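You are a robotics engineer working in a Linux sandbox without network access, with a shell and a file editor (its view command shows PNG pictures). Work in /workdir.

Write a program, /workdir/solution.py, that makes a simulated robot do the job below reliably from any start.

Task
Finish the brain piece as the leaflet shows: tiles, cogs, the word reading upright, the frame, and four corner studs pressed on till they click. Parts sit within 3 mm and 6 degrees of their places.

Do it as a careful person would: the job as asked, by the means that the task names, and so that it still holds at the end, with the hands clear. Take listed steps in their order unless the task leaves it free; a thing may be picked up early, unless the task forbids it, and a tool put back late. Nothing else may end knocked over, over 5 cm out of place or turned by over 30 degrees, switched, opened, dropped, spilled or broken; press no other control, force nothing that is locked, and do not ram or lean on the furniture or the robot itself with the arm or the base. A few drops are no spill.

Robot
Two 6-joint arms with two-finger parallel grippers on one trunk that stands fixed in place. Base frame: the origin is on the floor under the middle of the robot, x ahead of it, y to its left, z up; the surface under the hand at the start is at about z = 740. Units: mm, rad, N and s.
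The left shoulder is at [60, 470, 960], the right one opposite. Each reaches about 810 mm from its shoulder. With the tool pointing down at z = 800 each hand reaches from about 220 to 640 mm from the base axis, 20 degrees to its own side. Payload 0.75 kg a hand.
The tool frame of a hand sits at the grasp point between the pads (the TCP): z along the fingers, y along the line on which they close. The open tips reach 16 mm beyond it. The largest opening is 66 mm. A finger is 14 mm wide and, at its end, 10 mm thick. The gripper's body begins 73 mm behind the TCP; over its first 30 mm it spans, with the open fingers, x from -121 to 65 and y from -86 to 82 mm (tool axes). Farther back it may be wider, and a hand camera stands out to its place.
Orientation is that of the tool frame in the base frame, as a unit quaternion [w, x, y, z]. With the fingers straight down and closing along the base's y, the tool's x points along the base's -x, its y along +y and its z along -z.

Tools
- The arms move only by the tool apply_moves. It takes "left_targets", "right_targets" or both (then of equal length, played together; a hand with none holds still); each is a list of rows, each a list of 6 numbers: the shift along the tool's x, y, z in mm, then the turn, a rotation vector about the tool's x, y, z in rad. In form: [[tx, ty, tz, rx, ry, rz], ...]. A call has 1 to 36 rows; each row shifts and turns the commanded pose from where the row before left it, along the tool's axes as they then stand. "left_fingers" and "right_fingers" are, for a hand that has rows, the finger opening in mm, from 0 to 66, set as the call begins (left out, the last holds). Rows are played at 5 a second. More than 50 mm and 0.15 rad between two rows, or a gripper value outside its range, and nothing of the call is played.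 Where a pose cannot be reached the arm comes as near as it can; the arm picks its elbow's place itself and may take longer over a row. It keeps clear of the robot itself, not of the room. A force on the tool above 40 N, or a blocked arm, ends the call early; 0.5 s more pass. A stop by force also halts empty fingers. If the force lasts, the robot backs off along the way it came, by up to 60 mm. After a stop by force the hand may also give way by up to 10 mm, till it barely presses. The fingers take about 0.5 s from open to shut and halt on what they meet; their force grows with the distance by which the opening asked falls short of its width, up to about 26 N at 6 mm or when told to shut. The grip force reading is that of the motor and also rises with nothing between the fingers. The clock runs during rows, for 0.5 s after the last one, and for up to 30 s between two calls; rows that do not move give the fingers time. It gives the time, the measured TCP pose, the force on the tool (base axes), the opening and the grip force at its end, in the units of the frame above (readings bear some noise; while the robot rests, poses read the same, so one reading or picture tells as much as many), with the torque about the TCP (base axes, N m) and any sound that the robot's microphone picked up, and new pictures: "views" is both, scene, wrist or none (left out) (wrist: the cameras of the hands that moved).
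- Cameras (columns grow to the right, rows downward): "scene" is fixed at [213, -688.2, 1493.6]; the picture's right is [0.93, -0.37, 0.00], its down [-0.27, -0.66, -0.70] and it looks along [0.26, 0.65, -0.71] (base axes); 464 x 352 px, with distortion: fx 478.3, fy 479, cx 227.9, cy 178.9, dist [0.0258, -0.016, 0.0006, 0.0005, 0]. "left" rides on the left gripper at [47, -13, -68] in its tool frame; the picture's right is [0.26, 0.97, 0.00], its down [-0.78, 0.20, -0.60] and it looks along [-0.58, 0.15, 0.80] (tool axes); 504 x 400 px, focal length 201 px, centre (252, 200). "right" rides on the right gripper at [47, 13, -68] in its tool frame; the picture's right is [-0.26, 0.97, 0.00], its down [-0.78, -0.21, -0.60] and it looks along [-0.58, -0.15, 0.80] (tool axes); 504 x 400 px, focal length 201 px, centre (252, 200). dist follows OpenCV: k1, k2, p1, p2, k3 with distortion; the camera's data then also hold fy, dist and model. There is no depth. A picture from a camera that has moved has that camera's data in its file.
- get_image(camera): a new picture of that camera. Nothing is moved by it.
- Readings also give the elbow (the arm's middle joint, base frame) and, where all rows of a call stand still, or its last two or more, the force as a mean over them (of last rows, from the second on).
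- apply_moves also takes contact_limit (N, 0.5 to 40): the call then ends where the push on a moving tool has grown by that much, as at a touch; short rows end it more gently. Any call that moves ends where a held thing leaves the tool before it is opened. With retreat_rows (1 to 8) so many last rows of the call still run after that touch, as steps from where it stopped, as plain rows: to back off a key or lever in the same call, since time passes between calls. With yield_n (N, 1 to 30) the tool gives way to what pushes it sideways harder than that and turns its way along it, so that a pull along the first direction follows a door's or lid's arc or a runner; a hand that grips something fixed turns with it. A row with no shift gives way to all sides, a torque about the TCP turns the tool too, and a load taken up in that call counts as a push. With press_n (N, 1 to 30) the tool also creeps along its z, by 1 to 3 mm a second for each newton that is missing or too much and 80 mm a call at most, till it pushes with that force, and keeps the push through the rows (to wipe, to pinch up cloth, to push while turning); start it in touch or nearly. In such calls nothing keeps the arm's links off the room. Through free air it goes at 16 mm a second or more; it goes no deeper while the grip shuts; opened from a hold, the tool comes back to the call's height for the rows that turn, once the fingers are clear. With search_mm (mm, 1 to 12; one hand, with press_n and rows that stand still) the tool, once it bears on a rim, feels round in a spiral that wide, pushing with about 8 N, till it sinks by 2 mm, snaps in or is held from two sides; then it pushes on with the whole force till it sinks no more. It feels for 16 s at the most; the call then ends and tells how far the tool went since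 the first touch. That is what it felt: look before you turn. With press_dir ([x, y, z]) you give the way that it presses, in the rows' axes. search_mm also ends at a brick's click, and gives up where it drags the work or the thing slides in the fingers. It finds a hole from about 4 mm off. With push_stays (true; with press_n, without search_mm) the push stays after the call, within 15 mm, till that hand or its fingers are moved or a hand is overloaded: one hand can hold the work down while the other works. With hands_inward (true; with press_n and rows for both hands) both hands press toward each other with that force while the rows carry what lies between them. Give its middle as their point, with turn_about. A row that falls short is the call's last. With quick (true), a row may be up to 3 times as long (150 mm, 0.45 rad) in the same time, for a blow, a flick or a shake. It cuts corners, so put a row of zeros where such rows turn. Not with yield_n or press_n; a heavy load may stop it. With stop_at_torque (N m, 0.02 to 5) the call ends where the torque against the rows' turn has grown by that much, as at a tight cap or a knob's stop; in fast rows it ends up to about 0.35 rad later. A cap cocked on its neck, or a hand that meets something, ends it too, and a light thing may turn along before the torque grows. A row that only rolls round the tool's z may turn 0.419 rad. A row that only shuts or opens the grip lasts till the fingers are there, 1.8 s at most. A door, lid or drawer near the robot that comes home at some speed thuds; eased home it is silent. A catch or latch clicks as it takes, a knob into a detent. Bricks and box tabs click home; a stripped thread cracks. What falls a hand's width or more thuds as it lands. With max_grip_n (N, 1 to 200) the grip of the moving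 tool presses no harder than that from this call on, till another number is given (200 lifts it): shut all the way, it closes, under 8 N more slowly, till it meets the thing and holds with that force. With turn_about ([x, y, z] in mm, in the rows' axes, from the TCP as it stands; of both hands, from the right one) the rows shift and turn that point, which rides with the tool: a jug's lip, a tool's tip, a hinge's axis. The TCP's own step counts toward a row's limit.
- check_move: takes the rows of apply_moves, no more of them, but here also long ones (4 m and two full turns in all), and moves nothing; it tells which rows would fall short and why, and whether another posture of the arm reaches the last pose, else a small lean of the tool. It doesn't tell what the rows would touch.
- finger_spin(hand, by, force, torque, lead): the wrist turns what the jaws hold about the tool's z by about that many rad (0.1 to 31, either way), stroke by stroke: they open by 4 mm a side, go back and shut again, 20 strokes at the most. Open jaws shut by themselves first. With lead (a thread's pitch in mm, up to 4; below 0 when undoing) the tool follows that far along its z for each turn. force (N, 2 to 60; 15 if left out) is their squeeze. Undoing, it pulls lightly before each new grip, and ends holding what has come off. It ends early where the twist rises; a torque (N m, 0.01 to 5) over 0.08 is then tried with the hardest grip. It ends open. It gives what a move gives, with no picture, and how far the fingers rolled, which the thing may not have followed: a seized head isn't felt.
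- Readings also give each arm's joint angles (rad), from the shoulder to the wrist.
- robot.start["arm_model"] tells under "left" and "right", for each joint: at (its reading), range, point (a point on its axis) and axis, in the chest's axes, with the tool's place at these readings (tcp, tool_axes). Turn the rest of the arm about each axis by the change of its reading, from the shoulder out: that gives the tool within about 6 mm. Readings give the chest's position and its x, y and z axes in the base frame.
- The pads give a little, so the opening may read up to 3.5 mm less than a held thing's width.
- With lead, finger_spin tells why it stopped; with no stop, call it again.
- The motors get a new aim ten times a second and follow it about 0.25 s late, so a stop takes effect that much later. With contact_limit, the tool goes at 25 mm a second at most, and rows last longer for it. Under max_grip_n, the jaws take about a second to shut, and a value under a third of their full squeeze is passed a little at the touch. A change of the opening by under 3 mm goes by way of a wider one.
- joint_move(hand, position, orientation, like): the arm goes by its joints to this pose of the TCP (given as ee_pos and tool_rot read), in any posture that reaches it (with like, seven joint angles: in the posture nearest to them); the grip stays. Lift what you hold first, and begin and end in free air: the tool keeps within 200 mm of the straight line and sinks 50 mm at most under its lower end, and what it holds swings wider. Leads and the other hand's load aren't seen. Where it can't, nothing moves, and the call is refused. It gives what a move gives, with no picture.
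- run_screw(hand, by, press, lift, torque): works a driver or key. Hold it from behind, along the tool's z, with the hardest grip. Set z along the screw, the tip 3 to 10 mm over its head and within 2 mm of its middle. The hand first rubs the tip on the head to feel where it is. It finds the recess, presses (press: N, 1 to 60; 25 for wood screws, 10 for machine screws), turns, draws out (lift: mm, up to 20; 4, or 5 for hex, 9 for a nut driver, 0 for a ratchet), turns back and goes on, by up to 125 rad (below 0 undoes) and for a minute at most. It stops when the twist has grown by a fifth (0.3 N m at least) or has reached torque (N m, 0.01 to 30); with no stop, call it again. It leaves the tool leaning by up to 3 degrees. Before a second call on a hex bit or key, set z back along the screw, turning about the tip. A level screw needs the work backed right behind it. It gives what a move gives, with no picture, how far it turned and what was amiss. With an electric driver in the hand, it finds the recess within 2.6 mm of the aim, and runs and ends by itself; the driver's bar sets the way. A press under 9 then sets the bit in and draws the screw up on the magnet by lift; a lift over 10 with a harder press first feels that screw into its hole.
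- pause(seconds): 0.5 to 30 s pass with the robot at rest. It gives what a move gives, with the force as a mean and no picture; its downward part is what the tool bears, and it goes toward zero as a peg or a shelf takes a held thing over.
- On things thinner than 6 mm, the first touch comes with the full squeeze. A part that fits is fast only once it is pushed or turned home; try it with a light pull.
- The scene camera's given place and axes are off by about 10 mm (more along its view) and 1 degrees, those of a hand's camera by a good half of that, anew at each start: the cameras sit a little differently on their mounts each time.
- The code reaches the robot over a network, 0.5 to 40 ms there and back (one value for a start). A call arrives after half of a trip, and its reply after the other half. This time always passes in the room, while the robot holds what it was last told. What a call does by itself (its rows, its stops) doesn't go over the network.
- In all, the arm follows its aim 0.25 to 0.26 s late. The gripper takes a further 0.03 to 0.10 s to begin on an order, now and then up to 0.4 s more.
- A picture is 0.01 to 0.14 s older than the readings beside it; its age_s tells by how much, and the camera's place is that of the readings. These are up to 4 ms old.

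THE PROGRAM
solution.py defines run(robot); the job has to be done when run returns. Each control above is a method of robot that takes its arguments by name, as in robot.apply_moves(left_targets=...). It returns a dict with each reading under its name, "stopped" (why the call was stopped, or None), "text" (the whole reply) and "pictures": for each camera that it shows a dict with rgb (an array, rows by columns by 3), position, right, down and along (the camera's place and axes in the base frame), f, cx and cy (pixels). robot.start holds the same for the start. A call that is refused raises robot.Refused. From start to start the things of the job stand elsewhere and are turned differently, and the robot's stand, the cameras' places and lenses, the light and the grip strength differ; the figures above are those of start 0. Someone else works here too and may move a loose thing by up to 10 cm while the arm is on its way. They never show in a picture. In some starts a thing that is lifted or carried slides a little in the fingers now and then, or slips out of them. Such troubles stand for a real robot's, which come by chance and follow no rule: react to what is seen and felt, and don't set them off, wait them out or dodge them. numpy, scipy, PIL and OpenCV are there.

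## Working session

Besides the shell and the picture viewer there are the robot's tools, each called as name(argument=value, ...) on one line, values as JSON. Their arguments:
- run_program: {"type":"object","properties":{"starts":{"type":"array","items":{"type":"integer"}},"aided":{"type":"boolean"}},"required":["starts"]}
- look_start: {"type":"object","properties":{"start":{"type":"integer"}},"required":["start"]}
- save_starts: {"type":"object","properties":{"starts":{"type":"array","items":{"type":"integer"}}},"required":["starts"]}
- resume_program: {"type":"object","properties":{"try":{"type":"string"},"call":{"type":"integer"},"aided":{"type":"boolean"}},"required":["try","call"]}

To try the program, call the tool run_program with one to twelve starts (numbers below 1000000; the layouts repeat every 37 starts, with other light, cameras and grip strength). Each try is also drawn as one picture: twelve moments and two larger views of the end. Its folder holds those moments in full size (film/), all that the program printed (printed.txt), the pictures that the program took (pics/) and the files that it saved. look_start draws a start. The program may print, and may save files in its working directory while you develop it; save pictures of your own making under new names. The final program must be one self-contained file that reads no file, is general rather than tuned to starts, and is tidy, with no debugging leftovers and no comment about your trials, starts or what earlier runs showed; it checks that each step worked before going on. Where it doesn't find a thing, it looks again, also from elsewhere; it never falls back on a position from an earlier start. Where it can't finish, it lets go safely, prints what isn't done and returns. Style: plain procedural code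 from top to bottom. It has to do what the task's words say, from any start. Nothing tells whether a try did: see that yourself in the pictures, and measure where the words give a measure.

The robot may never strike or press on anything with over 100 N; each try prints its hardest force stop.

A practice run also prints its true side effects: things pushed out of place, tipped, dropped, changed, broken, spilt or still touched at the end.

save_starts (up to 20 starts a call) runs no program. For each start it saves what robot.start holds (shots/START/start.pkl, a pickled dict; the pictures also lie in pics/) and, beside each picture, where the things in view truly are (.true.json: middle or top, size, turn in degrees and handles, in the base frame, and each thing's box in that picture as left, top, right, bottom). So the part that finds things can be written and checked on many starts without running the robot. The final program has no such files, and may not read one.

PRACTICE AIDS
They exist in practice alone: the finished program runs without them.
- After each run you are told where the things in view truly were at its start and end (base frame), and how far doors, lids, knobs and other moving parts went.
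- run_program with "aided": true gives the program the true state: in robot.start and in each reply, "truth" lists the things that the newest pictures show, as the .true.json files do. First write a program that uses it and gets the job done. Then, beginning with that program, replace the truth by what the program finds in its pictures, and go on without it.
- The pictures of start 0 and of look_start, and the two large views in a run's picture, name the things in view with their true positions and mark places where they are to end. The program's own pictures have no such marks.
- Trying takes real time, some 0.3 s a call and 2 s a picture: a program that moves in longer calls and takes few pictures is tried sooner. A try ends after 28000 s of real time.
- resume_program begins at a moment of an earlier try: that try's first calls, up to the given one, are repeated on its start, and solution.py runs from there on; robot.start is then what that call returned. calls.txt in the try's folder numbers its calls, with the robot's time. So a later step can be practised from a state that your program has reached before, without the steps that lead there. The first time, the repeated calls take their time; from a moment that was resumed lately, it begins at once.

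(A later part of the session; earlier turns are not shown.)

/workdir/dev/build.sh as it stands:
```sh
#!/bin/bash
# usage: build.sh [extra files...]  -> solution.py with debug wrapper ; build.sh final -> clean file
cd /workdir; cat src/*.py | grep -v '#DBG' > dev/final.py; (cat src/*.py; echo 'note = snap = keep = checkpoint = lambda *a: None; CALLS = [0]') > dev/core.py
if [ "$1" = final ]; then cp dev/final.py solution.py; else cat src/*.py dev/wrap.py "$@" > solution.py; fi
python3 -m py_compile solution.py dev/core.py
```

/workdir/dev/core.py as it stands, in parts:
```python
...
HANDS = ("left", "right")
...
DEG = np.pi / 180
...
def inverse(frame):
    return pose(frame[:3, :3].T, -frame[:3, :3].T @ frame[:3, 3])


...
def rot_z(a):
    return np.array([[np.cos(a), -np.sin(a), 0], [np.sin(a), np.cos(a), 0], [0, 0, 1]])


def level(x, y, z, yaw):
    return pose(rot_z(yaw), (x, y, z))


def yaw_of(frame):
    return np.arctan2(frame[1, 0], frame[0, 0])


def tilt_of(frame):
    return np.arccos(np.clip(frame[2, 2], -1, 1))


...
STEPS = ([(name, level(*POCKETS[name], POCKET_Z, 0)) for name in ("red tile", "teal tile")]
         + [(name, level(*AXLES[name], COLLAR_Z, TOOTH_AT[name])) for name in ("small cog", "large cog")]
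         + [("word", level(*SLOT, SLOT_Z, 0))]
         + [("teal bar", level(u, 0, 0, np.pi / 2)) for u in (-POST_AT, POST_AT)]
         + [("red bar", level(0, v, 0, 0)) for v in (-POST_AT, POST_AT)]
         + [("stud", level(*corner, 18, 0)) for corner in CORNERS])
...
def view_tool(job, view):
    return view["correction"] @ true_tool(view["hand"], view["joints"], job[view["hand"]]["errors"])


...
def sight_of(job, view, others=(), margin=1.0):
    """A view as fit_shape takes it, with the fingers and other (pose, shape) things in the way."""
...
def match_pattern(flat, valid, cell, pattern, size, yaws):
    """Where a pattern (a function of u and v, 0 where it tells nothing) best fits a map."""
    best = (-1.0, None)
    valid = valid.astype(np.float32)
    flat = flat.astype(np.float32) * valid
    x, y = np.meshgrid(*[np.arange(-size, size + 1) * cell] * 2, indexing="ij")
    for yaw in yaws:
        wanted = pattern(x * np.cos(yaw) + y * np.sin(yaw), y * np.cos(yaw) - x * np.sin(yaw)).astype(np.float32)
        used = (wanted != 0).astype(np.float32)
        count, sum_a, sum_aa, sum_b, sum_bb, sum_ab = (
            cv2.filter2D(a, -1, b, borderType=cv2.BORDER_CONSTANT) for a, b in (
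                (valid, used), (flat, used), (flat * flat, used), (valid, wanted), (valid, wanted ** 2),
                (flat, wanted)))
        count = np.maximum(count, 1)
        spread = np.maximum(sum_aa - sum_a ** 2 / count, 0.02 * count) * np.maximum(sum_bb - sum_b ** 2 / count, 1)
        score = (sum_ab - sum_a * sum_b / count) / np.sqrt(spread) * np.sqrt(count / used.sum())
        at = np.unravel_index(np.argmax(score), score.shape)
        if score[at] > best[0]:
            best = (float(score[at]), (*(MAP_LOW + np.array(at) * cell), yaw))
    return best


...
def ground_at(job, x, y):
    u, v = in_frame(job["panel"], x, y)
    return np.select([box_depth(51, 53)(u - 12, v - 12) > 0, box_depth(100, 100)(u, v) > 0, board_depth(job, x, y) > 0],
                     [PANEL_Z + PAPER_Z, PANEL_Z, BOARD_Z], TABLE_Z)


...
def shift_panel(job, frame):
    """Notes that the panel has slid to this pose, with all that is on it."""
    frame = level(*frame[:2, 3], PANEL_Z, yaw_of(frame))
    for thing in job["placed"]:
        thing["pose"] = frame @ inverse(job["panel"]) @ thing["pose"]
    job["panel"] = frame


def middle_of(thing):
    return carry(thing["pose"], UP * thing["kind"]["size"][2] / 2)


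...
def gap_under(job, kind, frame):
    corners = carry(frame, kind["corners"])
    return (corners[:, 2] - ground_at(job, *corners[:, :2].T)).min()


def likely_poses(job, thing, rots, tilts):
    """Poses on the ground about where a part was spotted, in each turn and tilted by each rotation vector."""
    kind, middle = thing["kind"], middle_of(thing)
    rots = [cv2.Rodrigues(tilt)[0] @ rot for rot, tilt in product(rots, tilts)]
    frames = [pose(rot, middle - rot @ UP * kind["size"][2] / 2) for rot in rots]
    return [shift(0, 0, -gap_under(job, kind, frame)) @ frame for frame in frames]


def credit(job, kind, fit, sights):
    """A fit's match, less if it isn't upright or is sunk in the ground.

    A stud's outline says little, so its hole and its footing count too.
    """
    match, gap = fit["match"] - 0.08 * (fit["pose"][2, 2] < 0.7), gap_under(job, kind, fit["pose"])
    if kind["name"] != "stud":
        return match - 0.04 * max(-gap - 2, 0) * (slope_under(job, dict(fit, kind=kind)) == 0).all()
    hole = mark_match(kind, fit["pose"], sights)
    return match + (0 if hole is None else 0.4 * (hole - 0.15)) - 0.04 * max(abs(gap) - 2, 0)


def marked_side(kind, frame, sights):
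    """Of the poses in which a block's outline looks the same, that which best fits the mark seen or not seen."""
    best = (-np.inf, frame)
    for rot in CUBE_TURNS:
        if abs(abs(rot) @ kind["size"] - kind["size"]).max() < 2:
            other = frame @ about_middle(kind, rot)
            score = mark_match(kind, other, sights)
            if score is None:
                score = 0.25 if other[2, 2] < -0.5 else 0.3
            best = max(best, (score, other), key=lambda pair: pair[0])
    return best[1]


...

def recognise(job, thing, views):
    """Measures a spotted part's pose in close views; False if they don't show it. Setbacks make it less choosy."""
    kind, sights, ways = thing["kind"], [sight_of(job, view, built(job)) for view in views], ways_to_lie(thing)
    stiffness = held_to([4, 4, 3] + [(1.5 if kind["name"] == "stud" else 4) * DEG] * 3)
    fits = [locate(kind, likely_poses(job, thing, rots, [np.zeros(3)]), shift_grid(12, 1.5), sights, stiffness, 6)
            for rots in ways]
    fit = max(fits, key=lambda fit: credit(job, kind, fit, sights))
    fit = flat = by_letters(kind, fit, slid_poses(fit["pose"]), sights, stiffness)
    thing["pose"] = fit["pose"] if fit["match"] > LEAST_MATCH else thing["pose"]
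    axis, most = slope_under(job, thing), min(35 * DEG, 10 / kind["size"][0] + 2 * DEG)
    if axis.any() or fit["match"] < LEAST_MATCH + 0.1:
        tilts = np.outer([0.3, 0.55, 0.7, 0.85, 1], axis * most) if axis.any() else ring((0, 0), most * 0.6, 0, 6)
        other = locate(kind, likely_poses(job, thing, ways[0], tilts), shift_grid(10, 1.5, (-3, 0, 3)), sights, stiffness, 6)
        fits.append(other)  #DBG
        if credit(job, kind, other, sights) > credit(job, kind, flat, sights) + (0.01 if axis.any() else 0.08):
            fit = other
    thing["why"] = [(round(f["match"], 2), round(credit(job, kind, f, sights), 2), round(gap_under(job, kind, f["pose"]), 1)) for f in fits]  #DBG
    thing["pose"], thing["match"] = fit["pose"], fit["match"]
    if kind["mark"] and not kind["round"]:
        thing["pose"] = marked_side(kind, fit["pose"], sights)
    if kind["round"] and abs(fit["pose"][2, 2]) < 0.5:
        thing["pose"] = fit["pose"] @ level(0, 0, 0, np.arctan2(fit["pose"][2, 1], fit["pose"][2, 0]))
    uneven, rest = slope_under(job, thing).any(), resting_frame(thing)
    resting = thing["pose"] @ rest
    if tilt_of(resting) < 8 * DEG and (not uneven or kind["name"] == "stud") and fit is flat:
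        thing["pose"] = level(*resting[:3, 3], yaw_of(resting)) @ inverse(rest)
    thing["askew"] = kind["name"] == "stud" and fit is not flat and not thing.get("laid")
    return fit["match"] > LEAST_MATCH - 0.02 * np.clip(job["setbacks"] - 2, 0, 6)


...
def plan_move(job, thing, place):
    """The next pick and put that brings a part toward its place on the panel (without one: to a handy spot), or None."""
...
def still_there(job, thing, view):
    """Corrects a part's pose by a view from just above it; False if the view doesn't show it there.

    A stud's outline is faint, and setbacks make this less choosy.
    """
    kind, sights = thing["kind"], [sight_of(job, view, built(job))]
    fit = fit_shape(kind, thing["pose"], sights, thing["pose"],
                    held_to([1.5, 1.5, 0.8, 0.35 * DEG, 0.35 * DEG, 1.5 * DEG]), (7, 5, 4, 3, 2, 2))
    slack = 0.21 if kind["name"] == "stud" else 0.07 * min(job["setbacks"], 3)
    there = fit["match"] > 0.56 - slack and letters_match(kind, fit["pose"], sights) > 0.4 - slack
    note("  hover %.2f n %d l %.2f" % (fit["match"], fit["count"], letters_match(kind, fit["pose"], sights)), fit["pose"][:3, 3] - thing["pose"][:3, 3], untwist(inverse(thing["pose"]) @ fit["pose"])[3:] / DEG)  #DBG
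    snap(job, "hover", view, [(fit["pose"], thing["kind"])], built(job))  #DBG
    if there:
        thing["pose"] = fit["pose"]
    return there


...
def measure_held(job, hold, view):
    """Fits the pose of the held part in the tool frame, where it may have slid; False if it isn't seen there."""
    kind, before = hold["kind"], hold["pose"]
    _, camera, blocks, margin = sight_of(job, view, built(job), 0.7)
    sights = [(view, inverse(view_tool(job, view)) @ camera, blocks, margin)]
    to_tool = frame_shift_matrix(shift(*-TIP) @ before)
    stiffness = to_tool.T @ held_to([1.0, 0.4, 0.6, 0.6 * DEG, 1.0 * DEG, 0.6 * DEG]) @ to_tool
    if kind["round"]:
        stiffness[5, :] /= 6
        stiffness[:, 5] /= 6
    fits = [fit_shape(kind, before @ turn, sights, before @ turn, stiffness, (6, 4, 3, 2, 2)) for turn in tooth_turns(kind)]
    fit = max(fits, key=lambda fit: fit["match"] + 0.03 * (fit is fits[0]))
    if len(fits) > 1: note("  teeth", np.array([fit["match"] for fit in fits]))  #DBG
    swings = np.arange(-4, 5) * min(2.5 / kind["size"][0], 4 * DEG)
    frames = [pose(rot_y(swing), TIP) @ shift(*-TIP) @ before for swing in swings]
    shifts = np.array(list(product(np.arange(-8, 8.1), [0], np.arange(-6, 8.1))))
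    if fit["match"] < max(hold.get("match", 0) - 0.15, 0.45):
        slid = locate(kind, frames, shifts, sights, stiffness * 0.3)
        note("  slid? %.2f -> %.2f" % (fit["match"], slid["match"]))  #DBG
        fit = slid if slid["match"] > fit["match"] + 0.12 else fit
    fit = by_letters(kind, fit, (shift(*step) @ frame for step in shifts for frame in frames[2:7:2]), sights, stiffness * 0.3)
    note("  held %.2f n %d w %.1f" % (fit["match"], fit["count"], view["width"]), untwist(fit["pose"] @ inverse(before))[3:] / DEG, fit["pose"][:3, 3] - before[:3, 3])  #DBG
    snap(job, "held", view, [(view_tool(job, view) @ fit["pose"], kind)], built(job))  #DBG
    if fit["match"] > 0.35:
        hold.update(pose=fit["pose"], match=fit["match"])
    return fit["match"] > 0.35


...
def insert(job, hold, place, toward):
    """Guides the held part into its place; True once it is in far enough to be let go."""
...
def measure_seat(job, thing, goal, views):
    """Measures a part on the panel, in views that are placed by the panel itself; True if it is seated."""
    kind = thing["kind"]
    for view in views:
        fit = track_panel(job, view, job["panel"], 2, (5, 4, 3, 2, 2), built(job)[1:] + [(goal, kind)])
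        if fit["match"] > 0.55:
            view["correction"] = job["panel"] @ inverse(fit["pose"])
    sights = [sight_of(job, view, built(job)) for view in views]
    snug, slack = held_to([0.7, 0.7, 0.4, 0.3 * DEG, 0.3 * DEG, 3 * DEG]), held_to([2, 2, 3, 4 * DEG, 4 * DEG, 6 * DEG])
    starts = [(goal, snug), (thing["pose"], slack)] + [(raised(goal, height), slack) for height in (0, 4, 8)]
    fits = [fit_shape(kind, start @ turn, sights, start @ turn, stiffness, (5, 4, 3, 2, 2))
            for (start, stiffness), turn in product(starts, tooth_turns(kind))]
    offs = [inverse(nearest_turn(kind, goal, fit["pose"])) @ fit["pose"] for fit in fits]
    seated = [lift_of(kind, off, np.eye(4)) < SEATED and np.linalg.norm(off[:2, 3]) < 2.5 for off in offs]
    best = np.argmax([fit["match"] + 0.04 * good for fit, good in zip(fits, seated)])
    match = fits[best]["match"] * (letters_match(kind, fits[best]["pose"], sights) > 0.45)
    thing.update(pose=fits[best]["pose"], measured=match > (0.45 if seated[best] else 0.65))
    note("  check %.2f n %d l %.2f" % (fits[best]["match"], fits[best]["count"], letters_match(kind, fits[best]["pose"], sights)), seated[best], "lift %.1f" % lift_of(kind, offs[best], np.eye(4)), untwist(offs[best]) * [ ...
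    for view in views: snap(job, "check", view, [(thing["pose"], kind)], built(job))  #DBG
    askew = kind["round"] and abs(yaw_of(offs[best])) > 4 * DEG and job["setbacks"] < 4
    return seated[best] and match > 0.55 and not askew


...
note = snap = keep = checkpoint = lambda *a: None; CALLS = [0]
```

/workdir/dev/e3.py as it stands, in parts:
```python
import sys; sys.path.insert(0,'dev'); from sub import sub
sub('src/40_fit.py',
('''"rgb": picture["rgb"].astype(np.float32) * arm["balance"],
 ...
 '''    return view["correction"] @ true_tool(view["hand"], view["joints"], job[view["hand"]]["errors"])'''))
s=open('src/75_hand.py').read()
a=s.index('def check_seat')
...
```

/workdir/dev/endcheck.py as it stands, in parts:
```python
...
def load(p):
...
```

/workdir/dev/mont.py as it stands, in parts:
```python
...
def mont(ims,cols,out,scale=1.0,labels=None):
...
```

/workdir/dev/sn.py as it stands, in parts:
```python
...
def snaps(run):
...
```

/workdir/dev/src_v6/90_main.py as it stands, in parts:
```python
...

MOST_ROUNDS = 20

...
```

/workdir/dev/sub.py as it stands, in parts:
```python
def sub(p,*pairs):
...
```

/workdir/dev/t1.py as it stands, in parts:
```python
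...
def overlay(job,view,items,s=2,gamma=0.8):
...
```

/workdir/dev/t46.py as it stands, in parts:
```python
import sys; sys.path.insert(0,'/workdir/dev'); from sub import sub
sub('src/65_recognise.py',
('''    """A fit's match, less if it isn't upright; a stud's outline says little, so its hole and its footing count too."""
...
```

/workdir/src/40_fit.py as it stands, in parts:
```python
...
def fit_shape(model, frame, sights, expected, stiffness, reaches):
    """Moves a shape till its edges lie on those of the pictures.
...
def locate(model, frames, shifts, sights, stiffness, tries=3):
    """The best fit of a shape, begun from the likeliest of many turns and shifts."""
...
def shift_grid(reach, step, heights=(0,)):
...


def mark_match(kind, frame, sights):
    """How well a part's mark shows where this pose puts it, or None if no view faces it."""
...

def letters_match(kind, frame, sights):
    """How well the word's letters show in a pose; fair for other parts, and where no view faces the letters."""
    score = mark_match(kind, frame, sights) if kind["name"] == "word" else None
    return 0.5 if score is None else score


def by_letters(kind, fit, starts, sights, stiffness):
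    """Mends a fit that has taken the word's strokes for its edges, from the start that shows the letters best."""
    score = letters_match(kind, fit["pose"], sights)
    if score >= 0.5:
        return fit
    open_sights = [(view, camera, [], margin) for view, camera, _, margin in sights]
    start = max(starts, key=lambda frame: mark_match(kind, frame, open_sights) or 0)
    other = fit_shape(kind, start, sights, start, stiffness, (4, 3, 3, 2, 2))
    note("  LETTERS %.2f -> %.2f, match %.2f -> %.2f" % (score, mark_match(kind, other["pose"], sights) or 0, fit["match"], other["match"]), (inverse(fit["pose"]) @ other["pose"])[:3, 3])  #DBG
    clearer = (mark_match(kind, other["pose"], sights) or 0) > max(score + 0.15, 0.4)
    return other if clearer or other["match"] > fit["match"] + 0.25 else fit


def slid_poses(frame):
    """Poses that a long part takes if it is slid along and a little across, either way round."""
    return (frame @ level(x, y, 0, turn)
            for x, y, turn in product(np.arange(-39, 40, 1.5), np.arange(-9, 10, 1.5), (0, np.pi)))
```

View /workdir/dev/a.png

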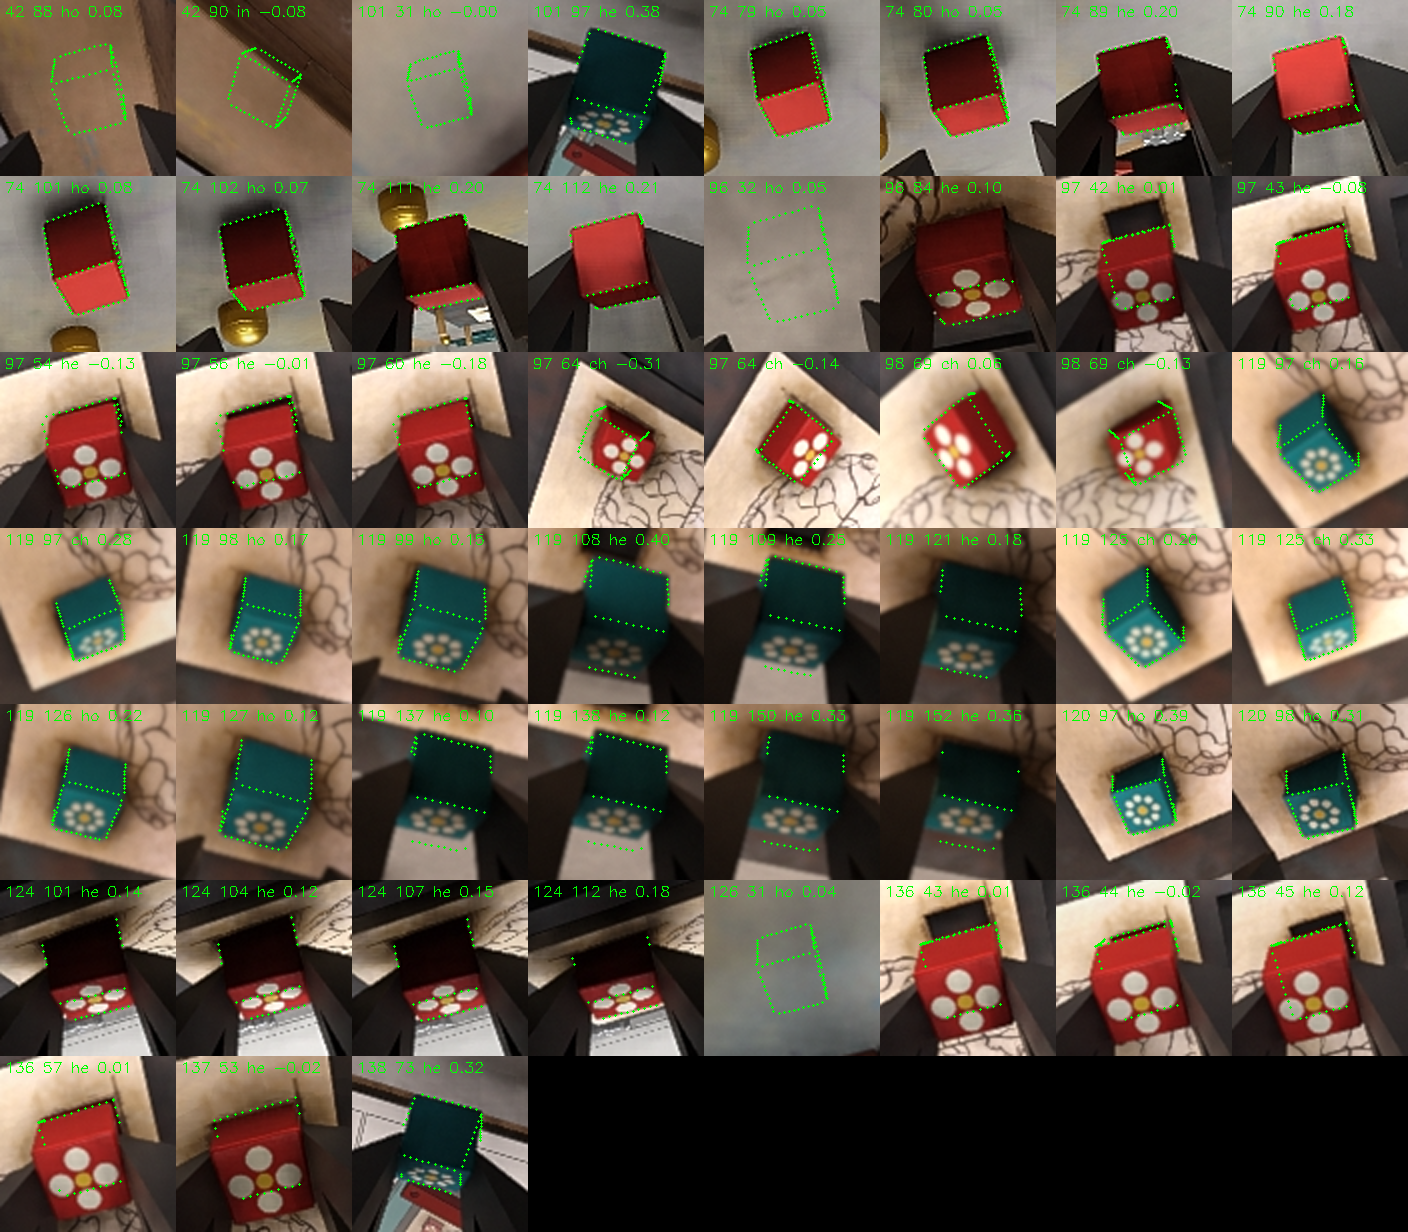

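```bash
cd /workdir && python3 - <<'E'
import sys,re; sys.path.insert(0,'dev')
from sub import sub
s=open('src/40_fit.py').read()
i=s.index('def letters_match'); j=s.index('def slid_poses')
s=s[:i]+'''def is_printed(kind):
    return bool(kind["mark"]) and not kind["round"]


def print_match(kind, frame, sights):
    """How well a block's letters or flower show in a pose; fair for other parts, and where no view faces them."""
    score = mark_match(kind, frame, sights) if is_printed(kind) else None
    return 0.5 if score is None else score


def worth(kind, fit, sights):
    """A fit's match, checked by what is printed on the part, since printed lines can pass for edges."""
    return fit["match"] + 0.6 * (print_match(kind, fit["pose"], sights) - 0.5)


def by_print(kind, fit, starts, sights, stiffness):
    """Mends a fit that has taken printed lines for edges, from the start that shows the print best."""
    score = print_match(kind, fit["pose"], sights)
    if score >= 0.5:
        return fit
    open_sights = [(view, camera, [], margin) for view, camera, _, margin in sights]
    start = max(starts, key=lambda frame: mark_match(kind, frame, open_sights) or 0)
    other = fit_shape(kind, start, sights, start, stiffness, (4, 3, 3, 2, 2))
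    note("  LETTERS %.2f -> %.2f, match %.2f -> %.2f" % (score, mark_match(kind, other["pose"], sights) or 0, fit["match"], other["match"]), (inverse(fit["pose"]) @ other["pose"])[:3, 3])  #DBG
    clearer = (mark_match(kind, other["pose"], sights) or 0) > max(score + 0.15, 0.4)
    return other if clearer or worth(kind, other, sights) > worth(kind, fit, sights) + 0.4 else fit


'''+s[j:]
i=s.index('def slid_poses'); slid=s[i:]; s=s[:i]
open('src/40_fit.py','w').write(s)
for f in ('src/75_hand.py','src/65_recognise.py'):
    t=open(f).read().replace('letters_match','print_match').replace('by_letters','by_print'); open(f,'w').write(t)
sub('src/75_hand.py',
('''    slack = 0.21 if kind["name"] == "stud" else 0.07 * min(job["setbacks"], 3)
    there = fit["match"] > 0.56 - slack and print_match(kind, fit["pose"], sights) > 0.4 - slack
''','''    slack = 0.21 if kind["name"] == "stud" else 0.07 * job["setbacks"]
    misprinted = fit["pose"][2, 2] > 0.7 and print_match(kind, fit["pose"], sights) < 0.4 - slack
    there = fit["match"] > max(0.56 - slack, 0.35) and not misprinted
'''),
('''        fit = slid if slid["match"] > fit["match"] + 0.12 else fit
''','''        fit = slid if worth(kind, slid, sights) > worth(kind, fit, sights) + 0.12 else fit
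'''),
('''    if fit["match"] > 0.35:
        hold.update(pose=fit["pose"], match=fit["match"])
    return fit["match"] > 0.35
''','''    seen = worth(kind, fit, sights) > 0.35
    if seen:
        hold.update(pose=fit["pose"], match=fit["match"])
    return seen
'''),
('''    best = np.argmax([fit["match"] + 0.04 * good for fit, good in zip(fits, seated)])''',
 '''    best = np.argmax([worth(kind, fit, sights) + 0.04 * good for fit, good in zip(fits, seated)])'''),
('''    note("  held %.2f n %d w %.1f" % (fit["match"], fit["count"], view["width"]),''','''    note("  held %.2f n %d w %.1f l %.2f" % (fit["match"], fit["count"], view["width"], print_match(kind, fit["pose"], sights)),'''))
sub('src/65_recognise.py',
('''    A stud's outline says little, so its hole and its footing count too.
    """
    match, gap = fit["match"] - 0.08 * (fit["pose"][2, 2] < 0.7), gap_under(job, kind, fit["pose"])
''','''    A block's print adds to it. A stud's outline says little, so its hole and its footing count too.
    """
    match, gap = fit["match"] - 0.08 * (fit["pose"][2, 2] < 0.7), gap_under(job, kind, fit["pose"])
    if is_printed(kind):
        match += 0.4 * (marked_side(kind, fit["pose"], sights)[0] - 0.3)
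'''),
('''    """Of the poses in which a block's outline looks the same, that which best fits the mark seen or not seen."""''',
 '''    """Of the poses in which a block's outline looks the same, the score and pose that best fit its print, seen or not."""'''),
('''    return best[1]
''','''    return best
'''),
('''def recognise(job, thing, views):''',slid+'''def steep_tilts(thing):
    """Rotation vectors by which a part may be tipped that has caught on a rim or on another part."""
    most = np.minimum(12 / thing["kind"]["size"][1::-1] + 2 * DEG, 45 * DEG)
    steps = shift_grid(1, 0.25)
    return steps[np.linalg.norm(steps, axis=1) < 1.05] * [*most, 0] @ rot_z(yaw_of(thing["pose"])).T


def recognise(job, thing, views):'''),
('''    fit = flat = by_print(kind, fit, slid_poses(fit["pose"]), sights, stiffness)
''','''    fit = flat = by_print(kind, fit, slid_poses(fit["pose"]), sights, stiffness) if kind["name"] == "word" else fit
'''),
('''    thing["why"] =''','''    if kind["name"] != "stud" and credit(job, kind, fit, sights) < 0.72:
        frames = likely_poses(job, thing, ways[0], steep_tilts(thing))
        other = locate(kind, frames, shift_grid(9, 1.5, (-6, -3, 0, 3)), sights, stiffness, 12)
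        fits.append(other); note("  STEEP %.2f -> %.2f" % (credit(job, kind, fit, sights), credit(job, kind, other, sights)))  #DBG
        if credit(job, kind, other, sights) > max(credit(job, kind, fit, sights) + 0.08, 0.58):
            fit = other
    thing["why"] ='''),
('''    if kind["mark"] and not kind["round"]:
        thing["pose"] = marked_side(kind, fit["pose"], sights)
''','''    if is_printed(kind):
        thing["pose"] = marked_side(kind, fit["pose"], sights)[1]
'''))
E
dev/build.sh; cat > dev/tr.py <<'E'
import sys,pickle,glob,time; sys.path.insert(0,'/workdir/dev')
from sn import *
import core
core.note=lambda *a: print('     ',*a)
ims=[];lab=[]
for spec in sys.argv[1:]:
    run,step,calls=spec.split(':')
    job=pickle.load(open(f'runs/{run}/job{step}.pkl','rb')); job['setbacks']=0
    S=list(snaps(run))
    for call in map(int,calls.split(',')):
        I=[s for s in S if s['call']==call and s['tag'] in('inspect','check')]
        for h in HANDS: job[h]['errors']=I[0]['errors'][h]
        shift_panel(job,I[0]['panel'])
        f,k=I[0]['items'][0]; thing={'kind':k,'pose':f}; c=middle_of(thing)
        if 'tile' in k['name']: thing['pose']=level(c[0],c[1],ground_at(job,*c[:2]),0)
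        t=time.time(); ok=recognise(job,thing,[s['view'] for s in I])
        print(run,call,ok,middle_of(thing),'tilt %.0f'%(tilt_of(thing['pose'])/DEG),thing['why'],'%.1fs'%(time.time()-t),flush=True)
        for s in I: ims.append(overlay(job,s['view'],[(thing['pose'],k)],middle_of(thing),44 if 'tile' in k['name'] else 80,2 if 'tile' in k['name'] else 1.1,s['others'])); lab.append(f'{run[9:]} {call} {ok}')
mont(ims,8,'/workdir/dev/a.png',1,lab)
E
python3 dev/tr.py 030_start146:0:50,80,82,97,117,137,157,177,197,200,240,244,247 028_start119:1:97,125 028_start120:1:96 027_start97:0:64 027_start98:0:69 028_start114:4:272 2>&1 | sed 's/np.float..//g' | cut -c1-220
```

```text
030_start146 50 True [ 367.61 -407.25  755.49] tilt 0 [(0.89, (1.14), (0.9))] 0.7s
        STEEP 0.35 -> 0.83
030_start146 80 True [ 405.58 -107.64  764.06] tilt 39 [(0.47, (0.35), (-5.0)), (0.37, (0.37), (-3.7)), (0.84, (0.83), (-8.5))] 11.4s
        STEEP 0.56 -> 0.72
030_start146 82 True [ 405.82 -107.82  764.4 ] tilt 35 [(0.43, (0.43), (-2.0)), (0.5, (0.56), (3.1)), (0.72, (0.72), (-8.1))] 11.6s
        STEEP 0.34 -> 0.97
030_start146 97 True [ 405.44 -104.69  766.21] tilt 41 [(0.43, (0.34), (-4.2)), (0.4, (0.39), (-2.4)), (0.71, (0.97), (-8.6))] 11.5s
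        STEEP 0.15 -> 0.22
030_start146 117 False [ 636.55 -339.3   754.3 ] tilt 90 [(0.15, (0.15), (-0.6)), (0.2, (0.2), (2.8)), (0.22, (0.22), (2.3))] 9.7s
        STEEP 0.41 -> 0.46
030_start146 137 False [ 407.37 -103.94  766.94] tilt 91 [(0.41, (0.41), (-2.3)), (0.33, (0.33), (-1.2)), (0.46, (0.46), (-7.5))] 8.2s
        STEEP 0.17 -> 0.20
030_start146 157 False [ 633.67 -282.26  753.53] tilt 90 [(0.17, (0.17), (-1.5)), (0.2, (0.2), (-1.1)), (0.2, (0.2), (1.8))] 8.9s
        STEEP 0.35 -> 0.91
030_start146 177 True [ 405.32 -104.62  767.02] tilt 43 [(0.38, (0.18), (-6.9)), (0.35, (0.35), (-3.5)), (0.66, (0.91), (-7.9))] 11.7s
        STEEP 0.35 -> 0.91
030_start146 197 True [ 405.12 -104.84  767.22] tilt 40 [(0.37, (0.35), (-2.5)), (0.47, (0.28), (-7.0)), (0.68, (0.91), (-7.5))] 11.7s
        STEEP 0.34 -> 0.93
030_start146 200 True [ 405.24 -104.71  766.83] tilt 43 [(0.34, (0.34), (-1.2)), (0.37, (0.37), (-1.1)), (0.67, (0.93), (-8.0))] 11.0s
        STEEP 0.33 -> 0.97
030_start146 240 True [ 405.26 -104.87  766.77] tilt 41 [(0.37, (0.33), (-3.1)), (0.41, (0.29), (-5.0)), (0.72, (0.97), (-8.0))] 11.0s
        STEEP 0.40 -> 0.85
030_start146 244 True [ 405.25 -105.04  767.86] tilt 39 [(0.4, (0.4), (-6.9)), (0.35, (0.35), (-2.7)), (0.64, (0.85), (-6.8))] 10.4s
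        STEEP 0.43 -> 0.89
030_start146 247 True [ 405.17 -104.55  766.82] tilt 43 [(0.43, (0.43), (-1.6)), (0.37, (0.24), (-5.2)), (0.65, (0.89), (-8.1))] 10.7s
        STEEP 0.54 -> 0.81
028_start119 97 True [434.91  15.98 763.74] tilt 28 [(0.76, (0.54), (-8.0)), (0.9, (0.81), (-8.4))] 10.0s
028_start119 125 True [435.12  15.34 763.82] tilt 27 [(0.49, (0.45), (-3.1)), (0.88, (0.78), (-8.3))] 2.0s
028_start120 96 True [497.16 -31.   763.46] tilt 14 [(0.81, (0.83), (-7.3))] 0.6s
027_start97 64 True [ 380.45 -138.49  764.12] tilt 18 [(0.44, (0.45), (-4.6)), (0.78, (0.82), (-7.2))] 1.9s
        STEEP 0.69 -> 0.69
027_start98 69 True [423.32 113.46 764.15] tilt 31 [(0.42, (0.28), (-5.5)), (0.69, (0.69), (-8.1)), (0.69, (0.69), (-8.1))] 10.8s
028_start114 272 True [462.3   59.63 763.46] tilt 0 [(0.94, (1.18), (-0.1))] 0.7s
```

View /workdir/dev/a.png

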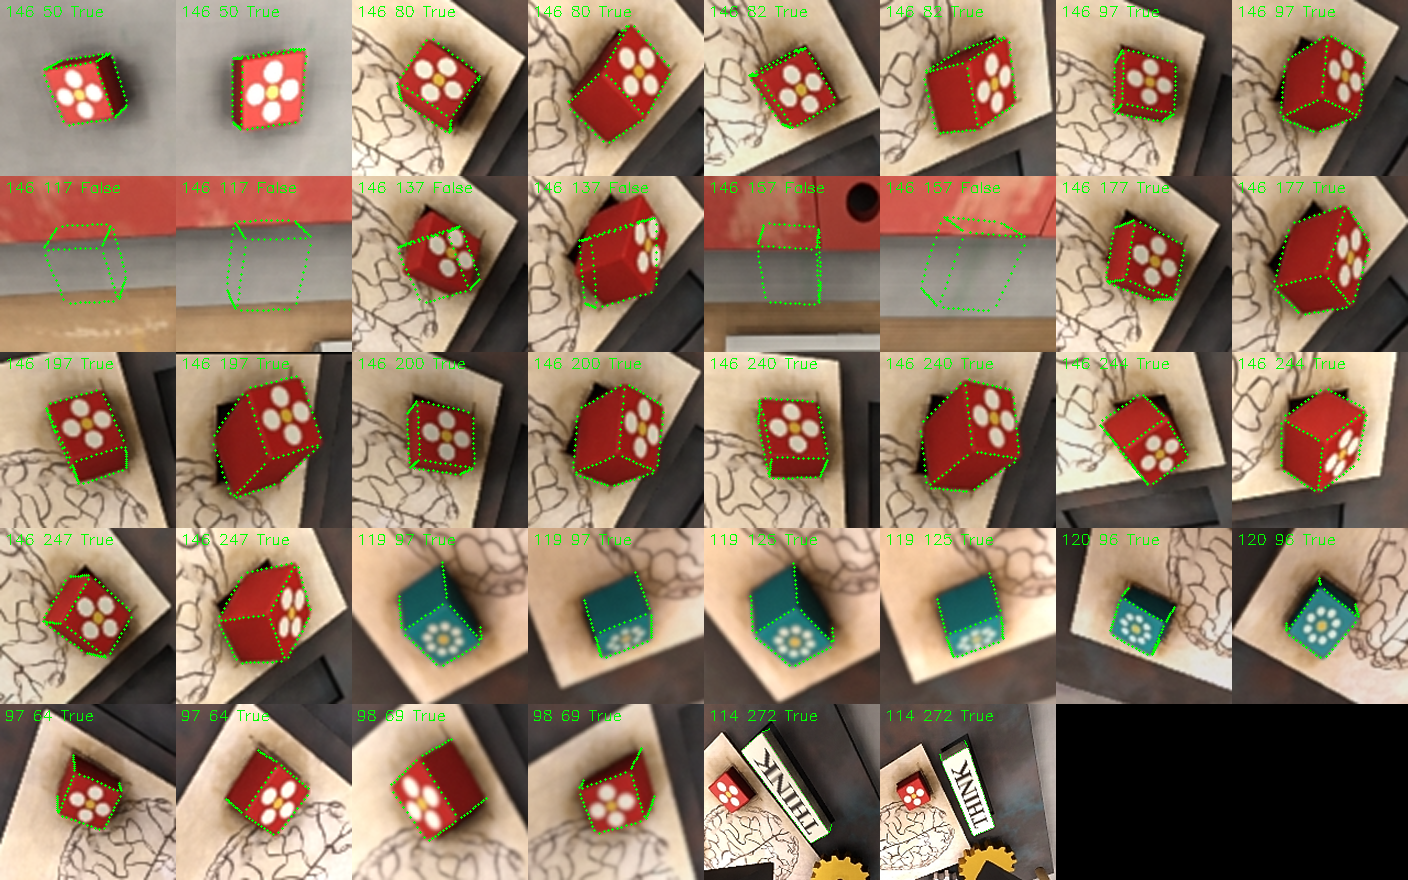

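```bash
cd /workdir && sed -i 's/shift_grid(9, 1.5, (-6, -3, 0, 3))/shift_grid(9, 1.5, (-8, -5, -2, 2))/' src/65_recognise.py && dev/build.sh && cat > dev/th.py <<'E'
import sys,pickle,glob,time; sys.path.insert(0,'/workdir/dev')
from sn import *
import core
n=0;tot=0
for d in sorted(glob.glob('runs/02[6789]_start*')+glob.glob('runs/030_start*'))[int(sys.argv[1])::2]:
    run=d[5:]; hold=None
    for s in snaps(run):
        f,k=s['items'][0]
        if s['tag'] in('hover','inspect','check'): hold=None
        if s['tag']!='held' or not is_printed(k): continue
        job,view=s['job'],s['view']; old=inverse(view_tool(job,view))@f
        job['placed']=[{'pose':p,'kind':m} for p,m in s['others'][1:]]
        if hold is None: hold={'kind':k,'pose':old,'hand':view['hand']}
        seen=measure_held(job,hold,view); sights=[sight_of(job,view,s['others'])]
        a,b=print_match(k,f,sights),print_match(k,view_tool(job,view)@hold['pose'],sights); tot+=1
        if not seen or min(a,b)<0.4 or b<a-0.12: print(run[4:],s['call'],k['name'],seen,'%.2f -> %.2f'%(a,b),'m %.2f'%hold.get('match',0),'moved %.1f'%np.linalg.norm((hold['pose']-old)[:3,3]))
print(tot)
E
(python3 dev/th.py 0 > /tmp/a0 2>&1 & python3 dev/th.py 1 > /tmp/a1 2>&1; wait); cat /tmp/a0 /tmp/a1 | grep -v "start124 [34].. word" | paste - - | column -t -s$'\t'; python3 - <<'E'
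import sys,pickle; sys.path.insert(0,'/workdir/dev')
from sn import *
run='030_start146'; job=pickle.load(open(f'runs/{run}/job0.pkl','rb')); job['setbacks']=1; S=list(snaps(run))
job['loose']=[t for t in job['loose'] if t['kind']['name']!='red tile']
for call in (80,97,137,177):
    I=[s for s in S if s['call']==call and s['tag'] in('inspect','check')]
    for h in HANDS: job[h]['errors']=I[0]['errors'][h]
    shift_panel(job,I[0]['panel']); f,k=I[0]['items'][0]; thing={'kind':k,'pose':f}; c=middle_of(thing); thing['pose']=level(c[0],c[1],ground_at(job,*c[:2]),0)
    ok=recognise(job,thing,[s['view'] for s in I]); plan=ok and plan_move(job,thing,STEPS[0][1])
    print(call,ok,plan and {a:plan[a] for a in ('hand','final','gap','rough','width')}, plan and (thing['pose']@plan['grasp'])[2,:3])
E
```

```text
80 True {'hand': 'right', 'final': True, 'gap': 5, 'rough': False, 'width': np.float64(17.0)} [-0.25  0.01 -0.97]
97 True {'hand': 'right', 'final': True, 'gap': 5, 'rough': False, 'width': np.float64(17.0)} [-0.21 -0.45 -0.87]
137 False False False
177 True {'hand': 'right', 'final': True, 'gap': 5, 'rough': False, 'width': np.float64(17.0)} [-0.22 -0.45 -0.86]bash: column: command not found
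```

```bash
cd /workdir && cat /tmp/a0 /tmp/a1 | grep -v "start124 [34].. word" | paste - - 
```

```text
start42 135 teal tile True 0.84 -> 0.69 m 0.90 moved 0.4	start101 97 teal tile True 0.38 -> 0.45 m 0.61 moved 0.1
start74 89 red tile True 0.20 -> 0.20 m 0.84 moved 0.2	start74 90 red tile True 0.18 -> 0.18 m 0.86 moved 0.0
start74 111 red tile True 0.20 -> 0.20 m 0.93 moved 0.1	start74 112 red tile True 0.21 -> 0.21 m 0.92 moved 0.0
start90 214 word True 0.15 -> 0.50 m 0.87 moved 4.6	start97 42 red tile True 0.01 -> 0.82 m 0.58 moved 9.3
start97 43 red tile True -0.08 -> 0.89 m 0.62 moved 8.7	start97 54 red tile True -0.13 -> 0.91 m 0.57 moved 1.9
start97 56 red tile True -0.01 -> 0.90 m 0.61 moved 2.2	start97 60 red tile True -0.18 -> 0.90 m 0.82 moved 2.1
start92 188 word True 0.36 -> 0.35 m 0.94 moved 0.1	start127 197 word True 0.09 -> 0.50 m 0.50 moved 0.9
start127 198 word True 0.63 -> 0.50 m 0.68 moved 0.2	start135 237 word True 0.42 -> 0.34 m 0.86 moved 0.3
start137 53 red tile True -0.02 -> 0.80 m 0.36 moved 8.6	start141 60 red tile True 0.84 -> 0.71 m 0.87 moved 0.2
start143 209 word True 0.33 -> 0.45 m 0.95 moved 0.5	401
start52 190 word True 0.34 -> 0.34 m 0.89 moved 0.2	start52 191 word True 0.36 -> 0.36 m 0.82 moved 0.1
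start58 185 word True 0.02 -> 0.02 m 0.68 moved 0.5	start96 84 red tile True 0.10 -> 0.73 m 0.83 moved 2.0
start114 183 word True 0.33 -> 0.52 m 0.73 moved 0.8	start114 254 word True 0.12 -> 0.09 m 0.76 moved 0.1
start114 266 word True 0.17 -> 0.66 m 0.91 moved 5.0	start114 284 word True 0.16 -> 0.62 m 0.87 moved 7.8
start114 285 word True 0.10 -> 0.60 m 0.80 moved 8.6	start114 286 word True 0.10 -> 0.57 m 0.81 moved 9.0
start114 287 word True 0.11 -> 0.56 m 0.82 moved 9.1	start114 299 word True 0.09 -> 0.56 m 0.82 moved 9.1
start117 207 word True 0.35 -> 0.58 m 0.82 moved 1.3	start119 108 teal tile True 0.40 -> 0.76 m 0.74 moved 1.4
start119 109 teal tile True 0.25 -> 0.64 m 0.74 moved 1.9	start119 121 teal tile True 0.18 -> 0.71 m 0.77 moved 1.5
start119 137 teal tile True 0.10 -> 0.59 m 0.67 moved 2.7	start119 138 teal tile True 0.12 -> 0.54 m 0.73 moved 2.9
start119 150 teal tile True 0.33 -> 0.67 m 0.87 moved 2.7	start119 152 teal tile True 0.36 -> 0.72 m 0.79 moved 2.6
start124 299 word True 0.17 -> 0.17 m 0.56 moved 0.1	start124 101 red tile True 0.14 -> 0.79 m 0.77 moved 3.0
start124 104 red tile True 0.12 -> 0.84 m 0.83 moved 2.5	start124 107 red tile True 0.15 -> 0.82 m 0.77 moved 2.2
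start124 112 red tile True 0.18 -> 0.75 m 0.76 moved 2.1	start124 135 teal tile True 0.61 -> 0.39 m 0.68 moved 0.5
start126 215 word True 0.38 -> 0.38 m 0.87 moved 0.3	start132 180 word True 0.02 -> 0.05 m 0.66 moved 0.9
start132 181 word True 0.43 -> 0.38 m 0.84 moved 0.5	start136 43 red tile True 0.01 -> 0.68 m 0.52 moved 8.7
start136 44 red tile True -0.02 -> 0.70 m 0.60 moved 10.1	start136 45 red tile True 0.12 -> 0.79 m 0.38 moved 9.4
start136 57 red tile True 0.01 -> 0.76 m 0.57 moved 10.1	start138 42 red tile True 0.85 -> 0.56 m 0.46 moved 1.7
start138 43 red tile True 0.80 -> 0.55 m 0.55 moved 1.6	start138 55 red tile True 0.75 -> 0.63 m 0.46 moved 1.0
start138 73 teal tile True 0.32 -> 0.57 m 0.62 moved 1.5	start146 64 red tile True -0.08 -> 0.82 m 0.44 moved 8.0
start146 65 red tile True -0.12 -> 0.87 m 0.45 moved 8.4	start146 76 red tile True -0.08 -> 0.83 m 0.41 moved 8.7
451	
```

```bash
cd /workdir && sed -i 's/^MOST_ROUNDS = 20/MOST_ROUNDS = 28/' src/90_main.py && dev/build.sh && cp -r src dev/src_v7
```

```text
(no output)
```

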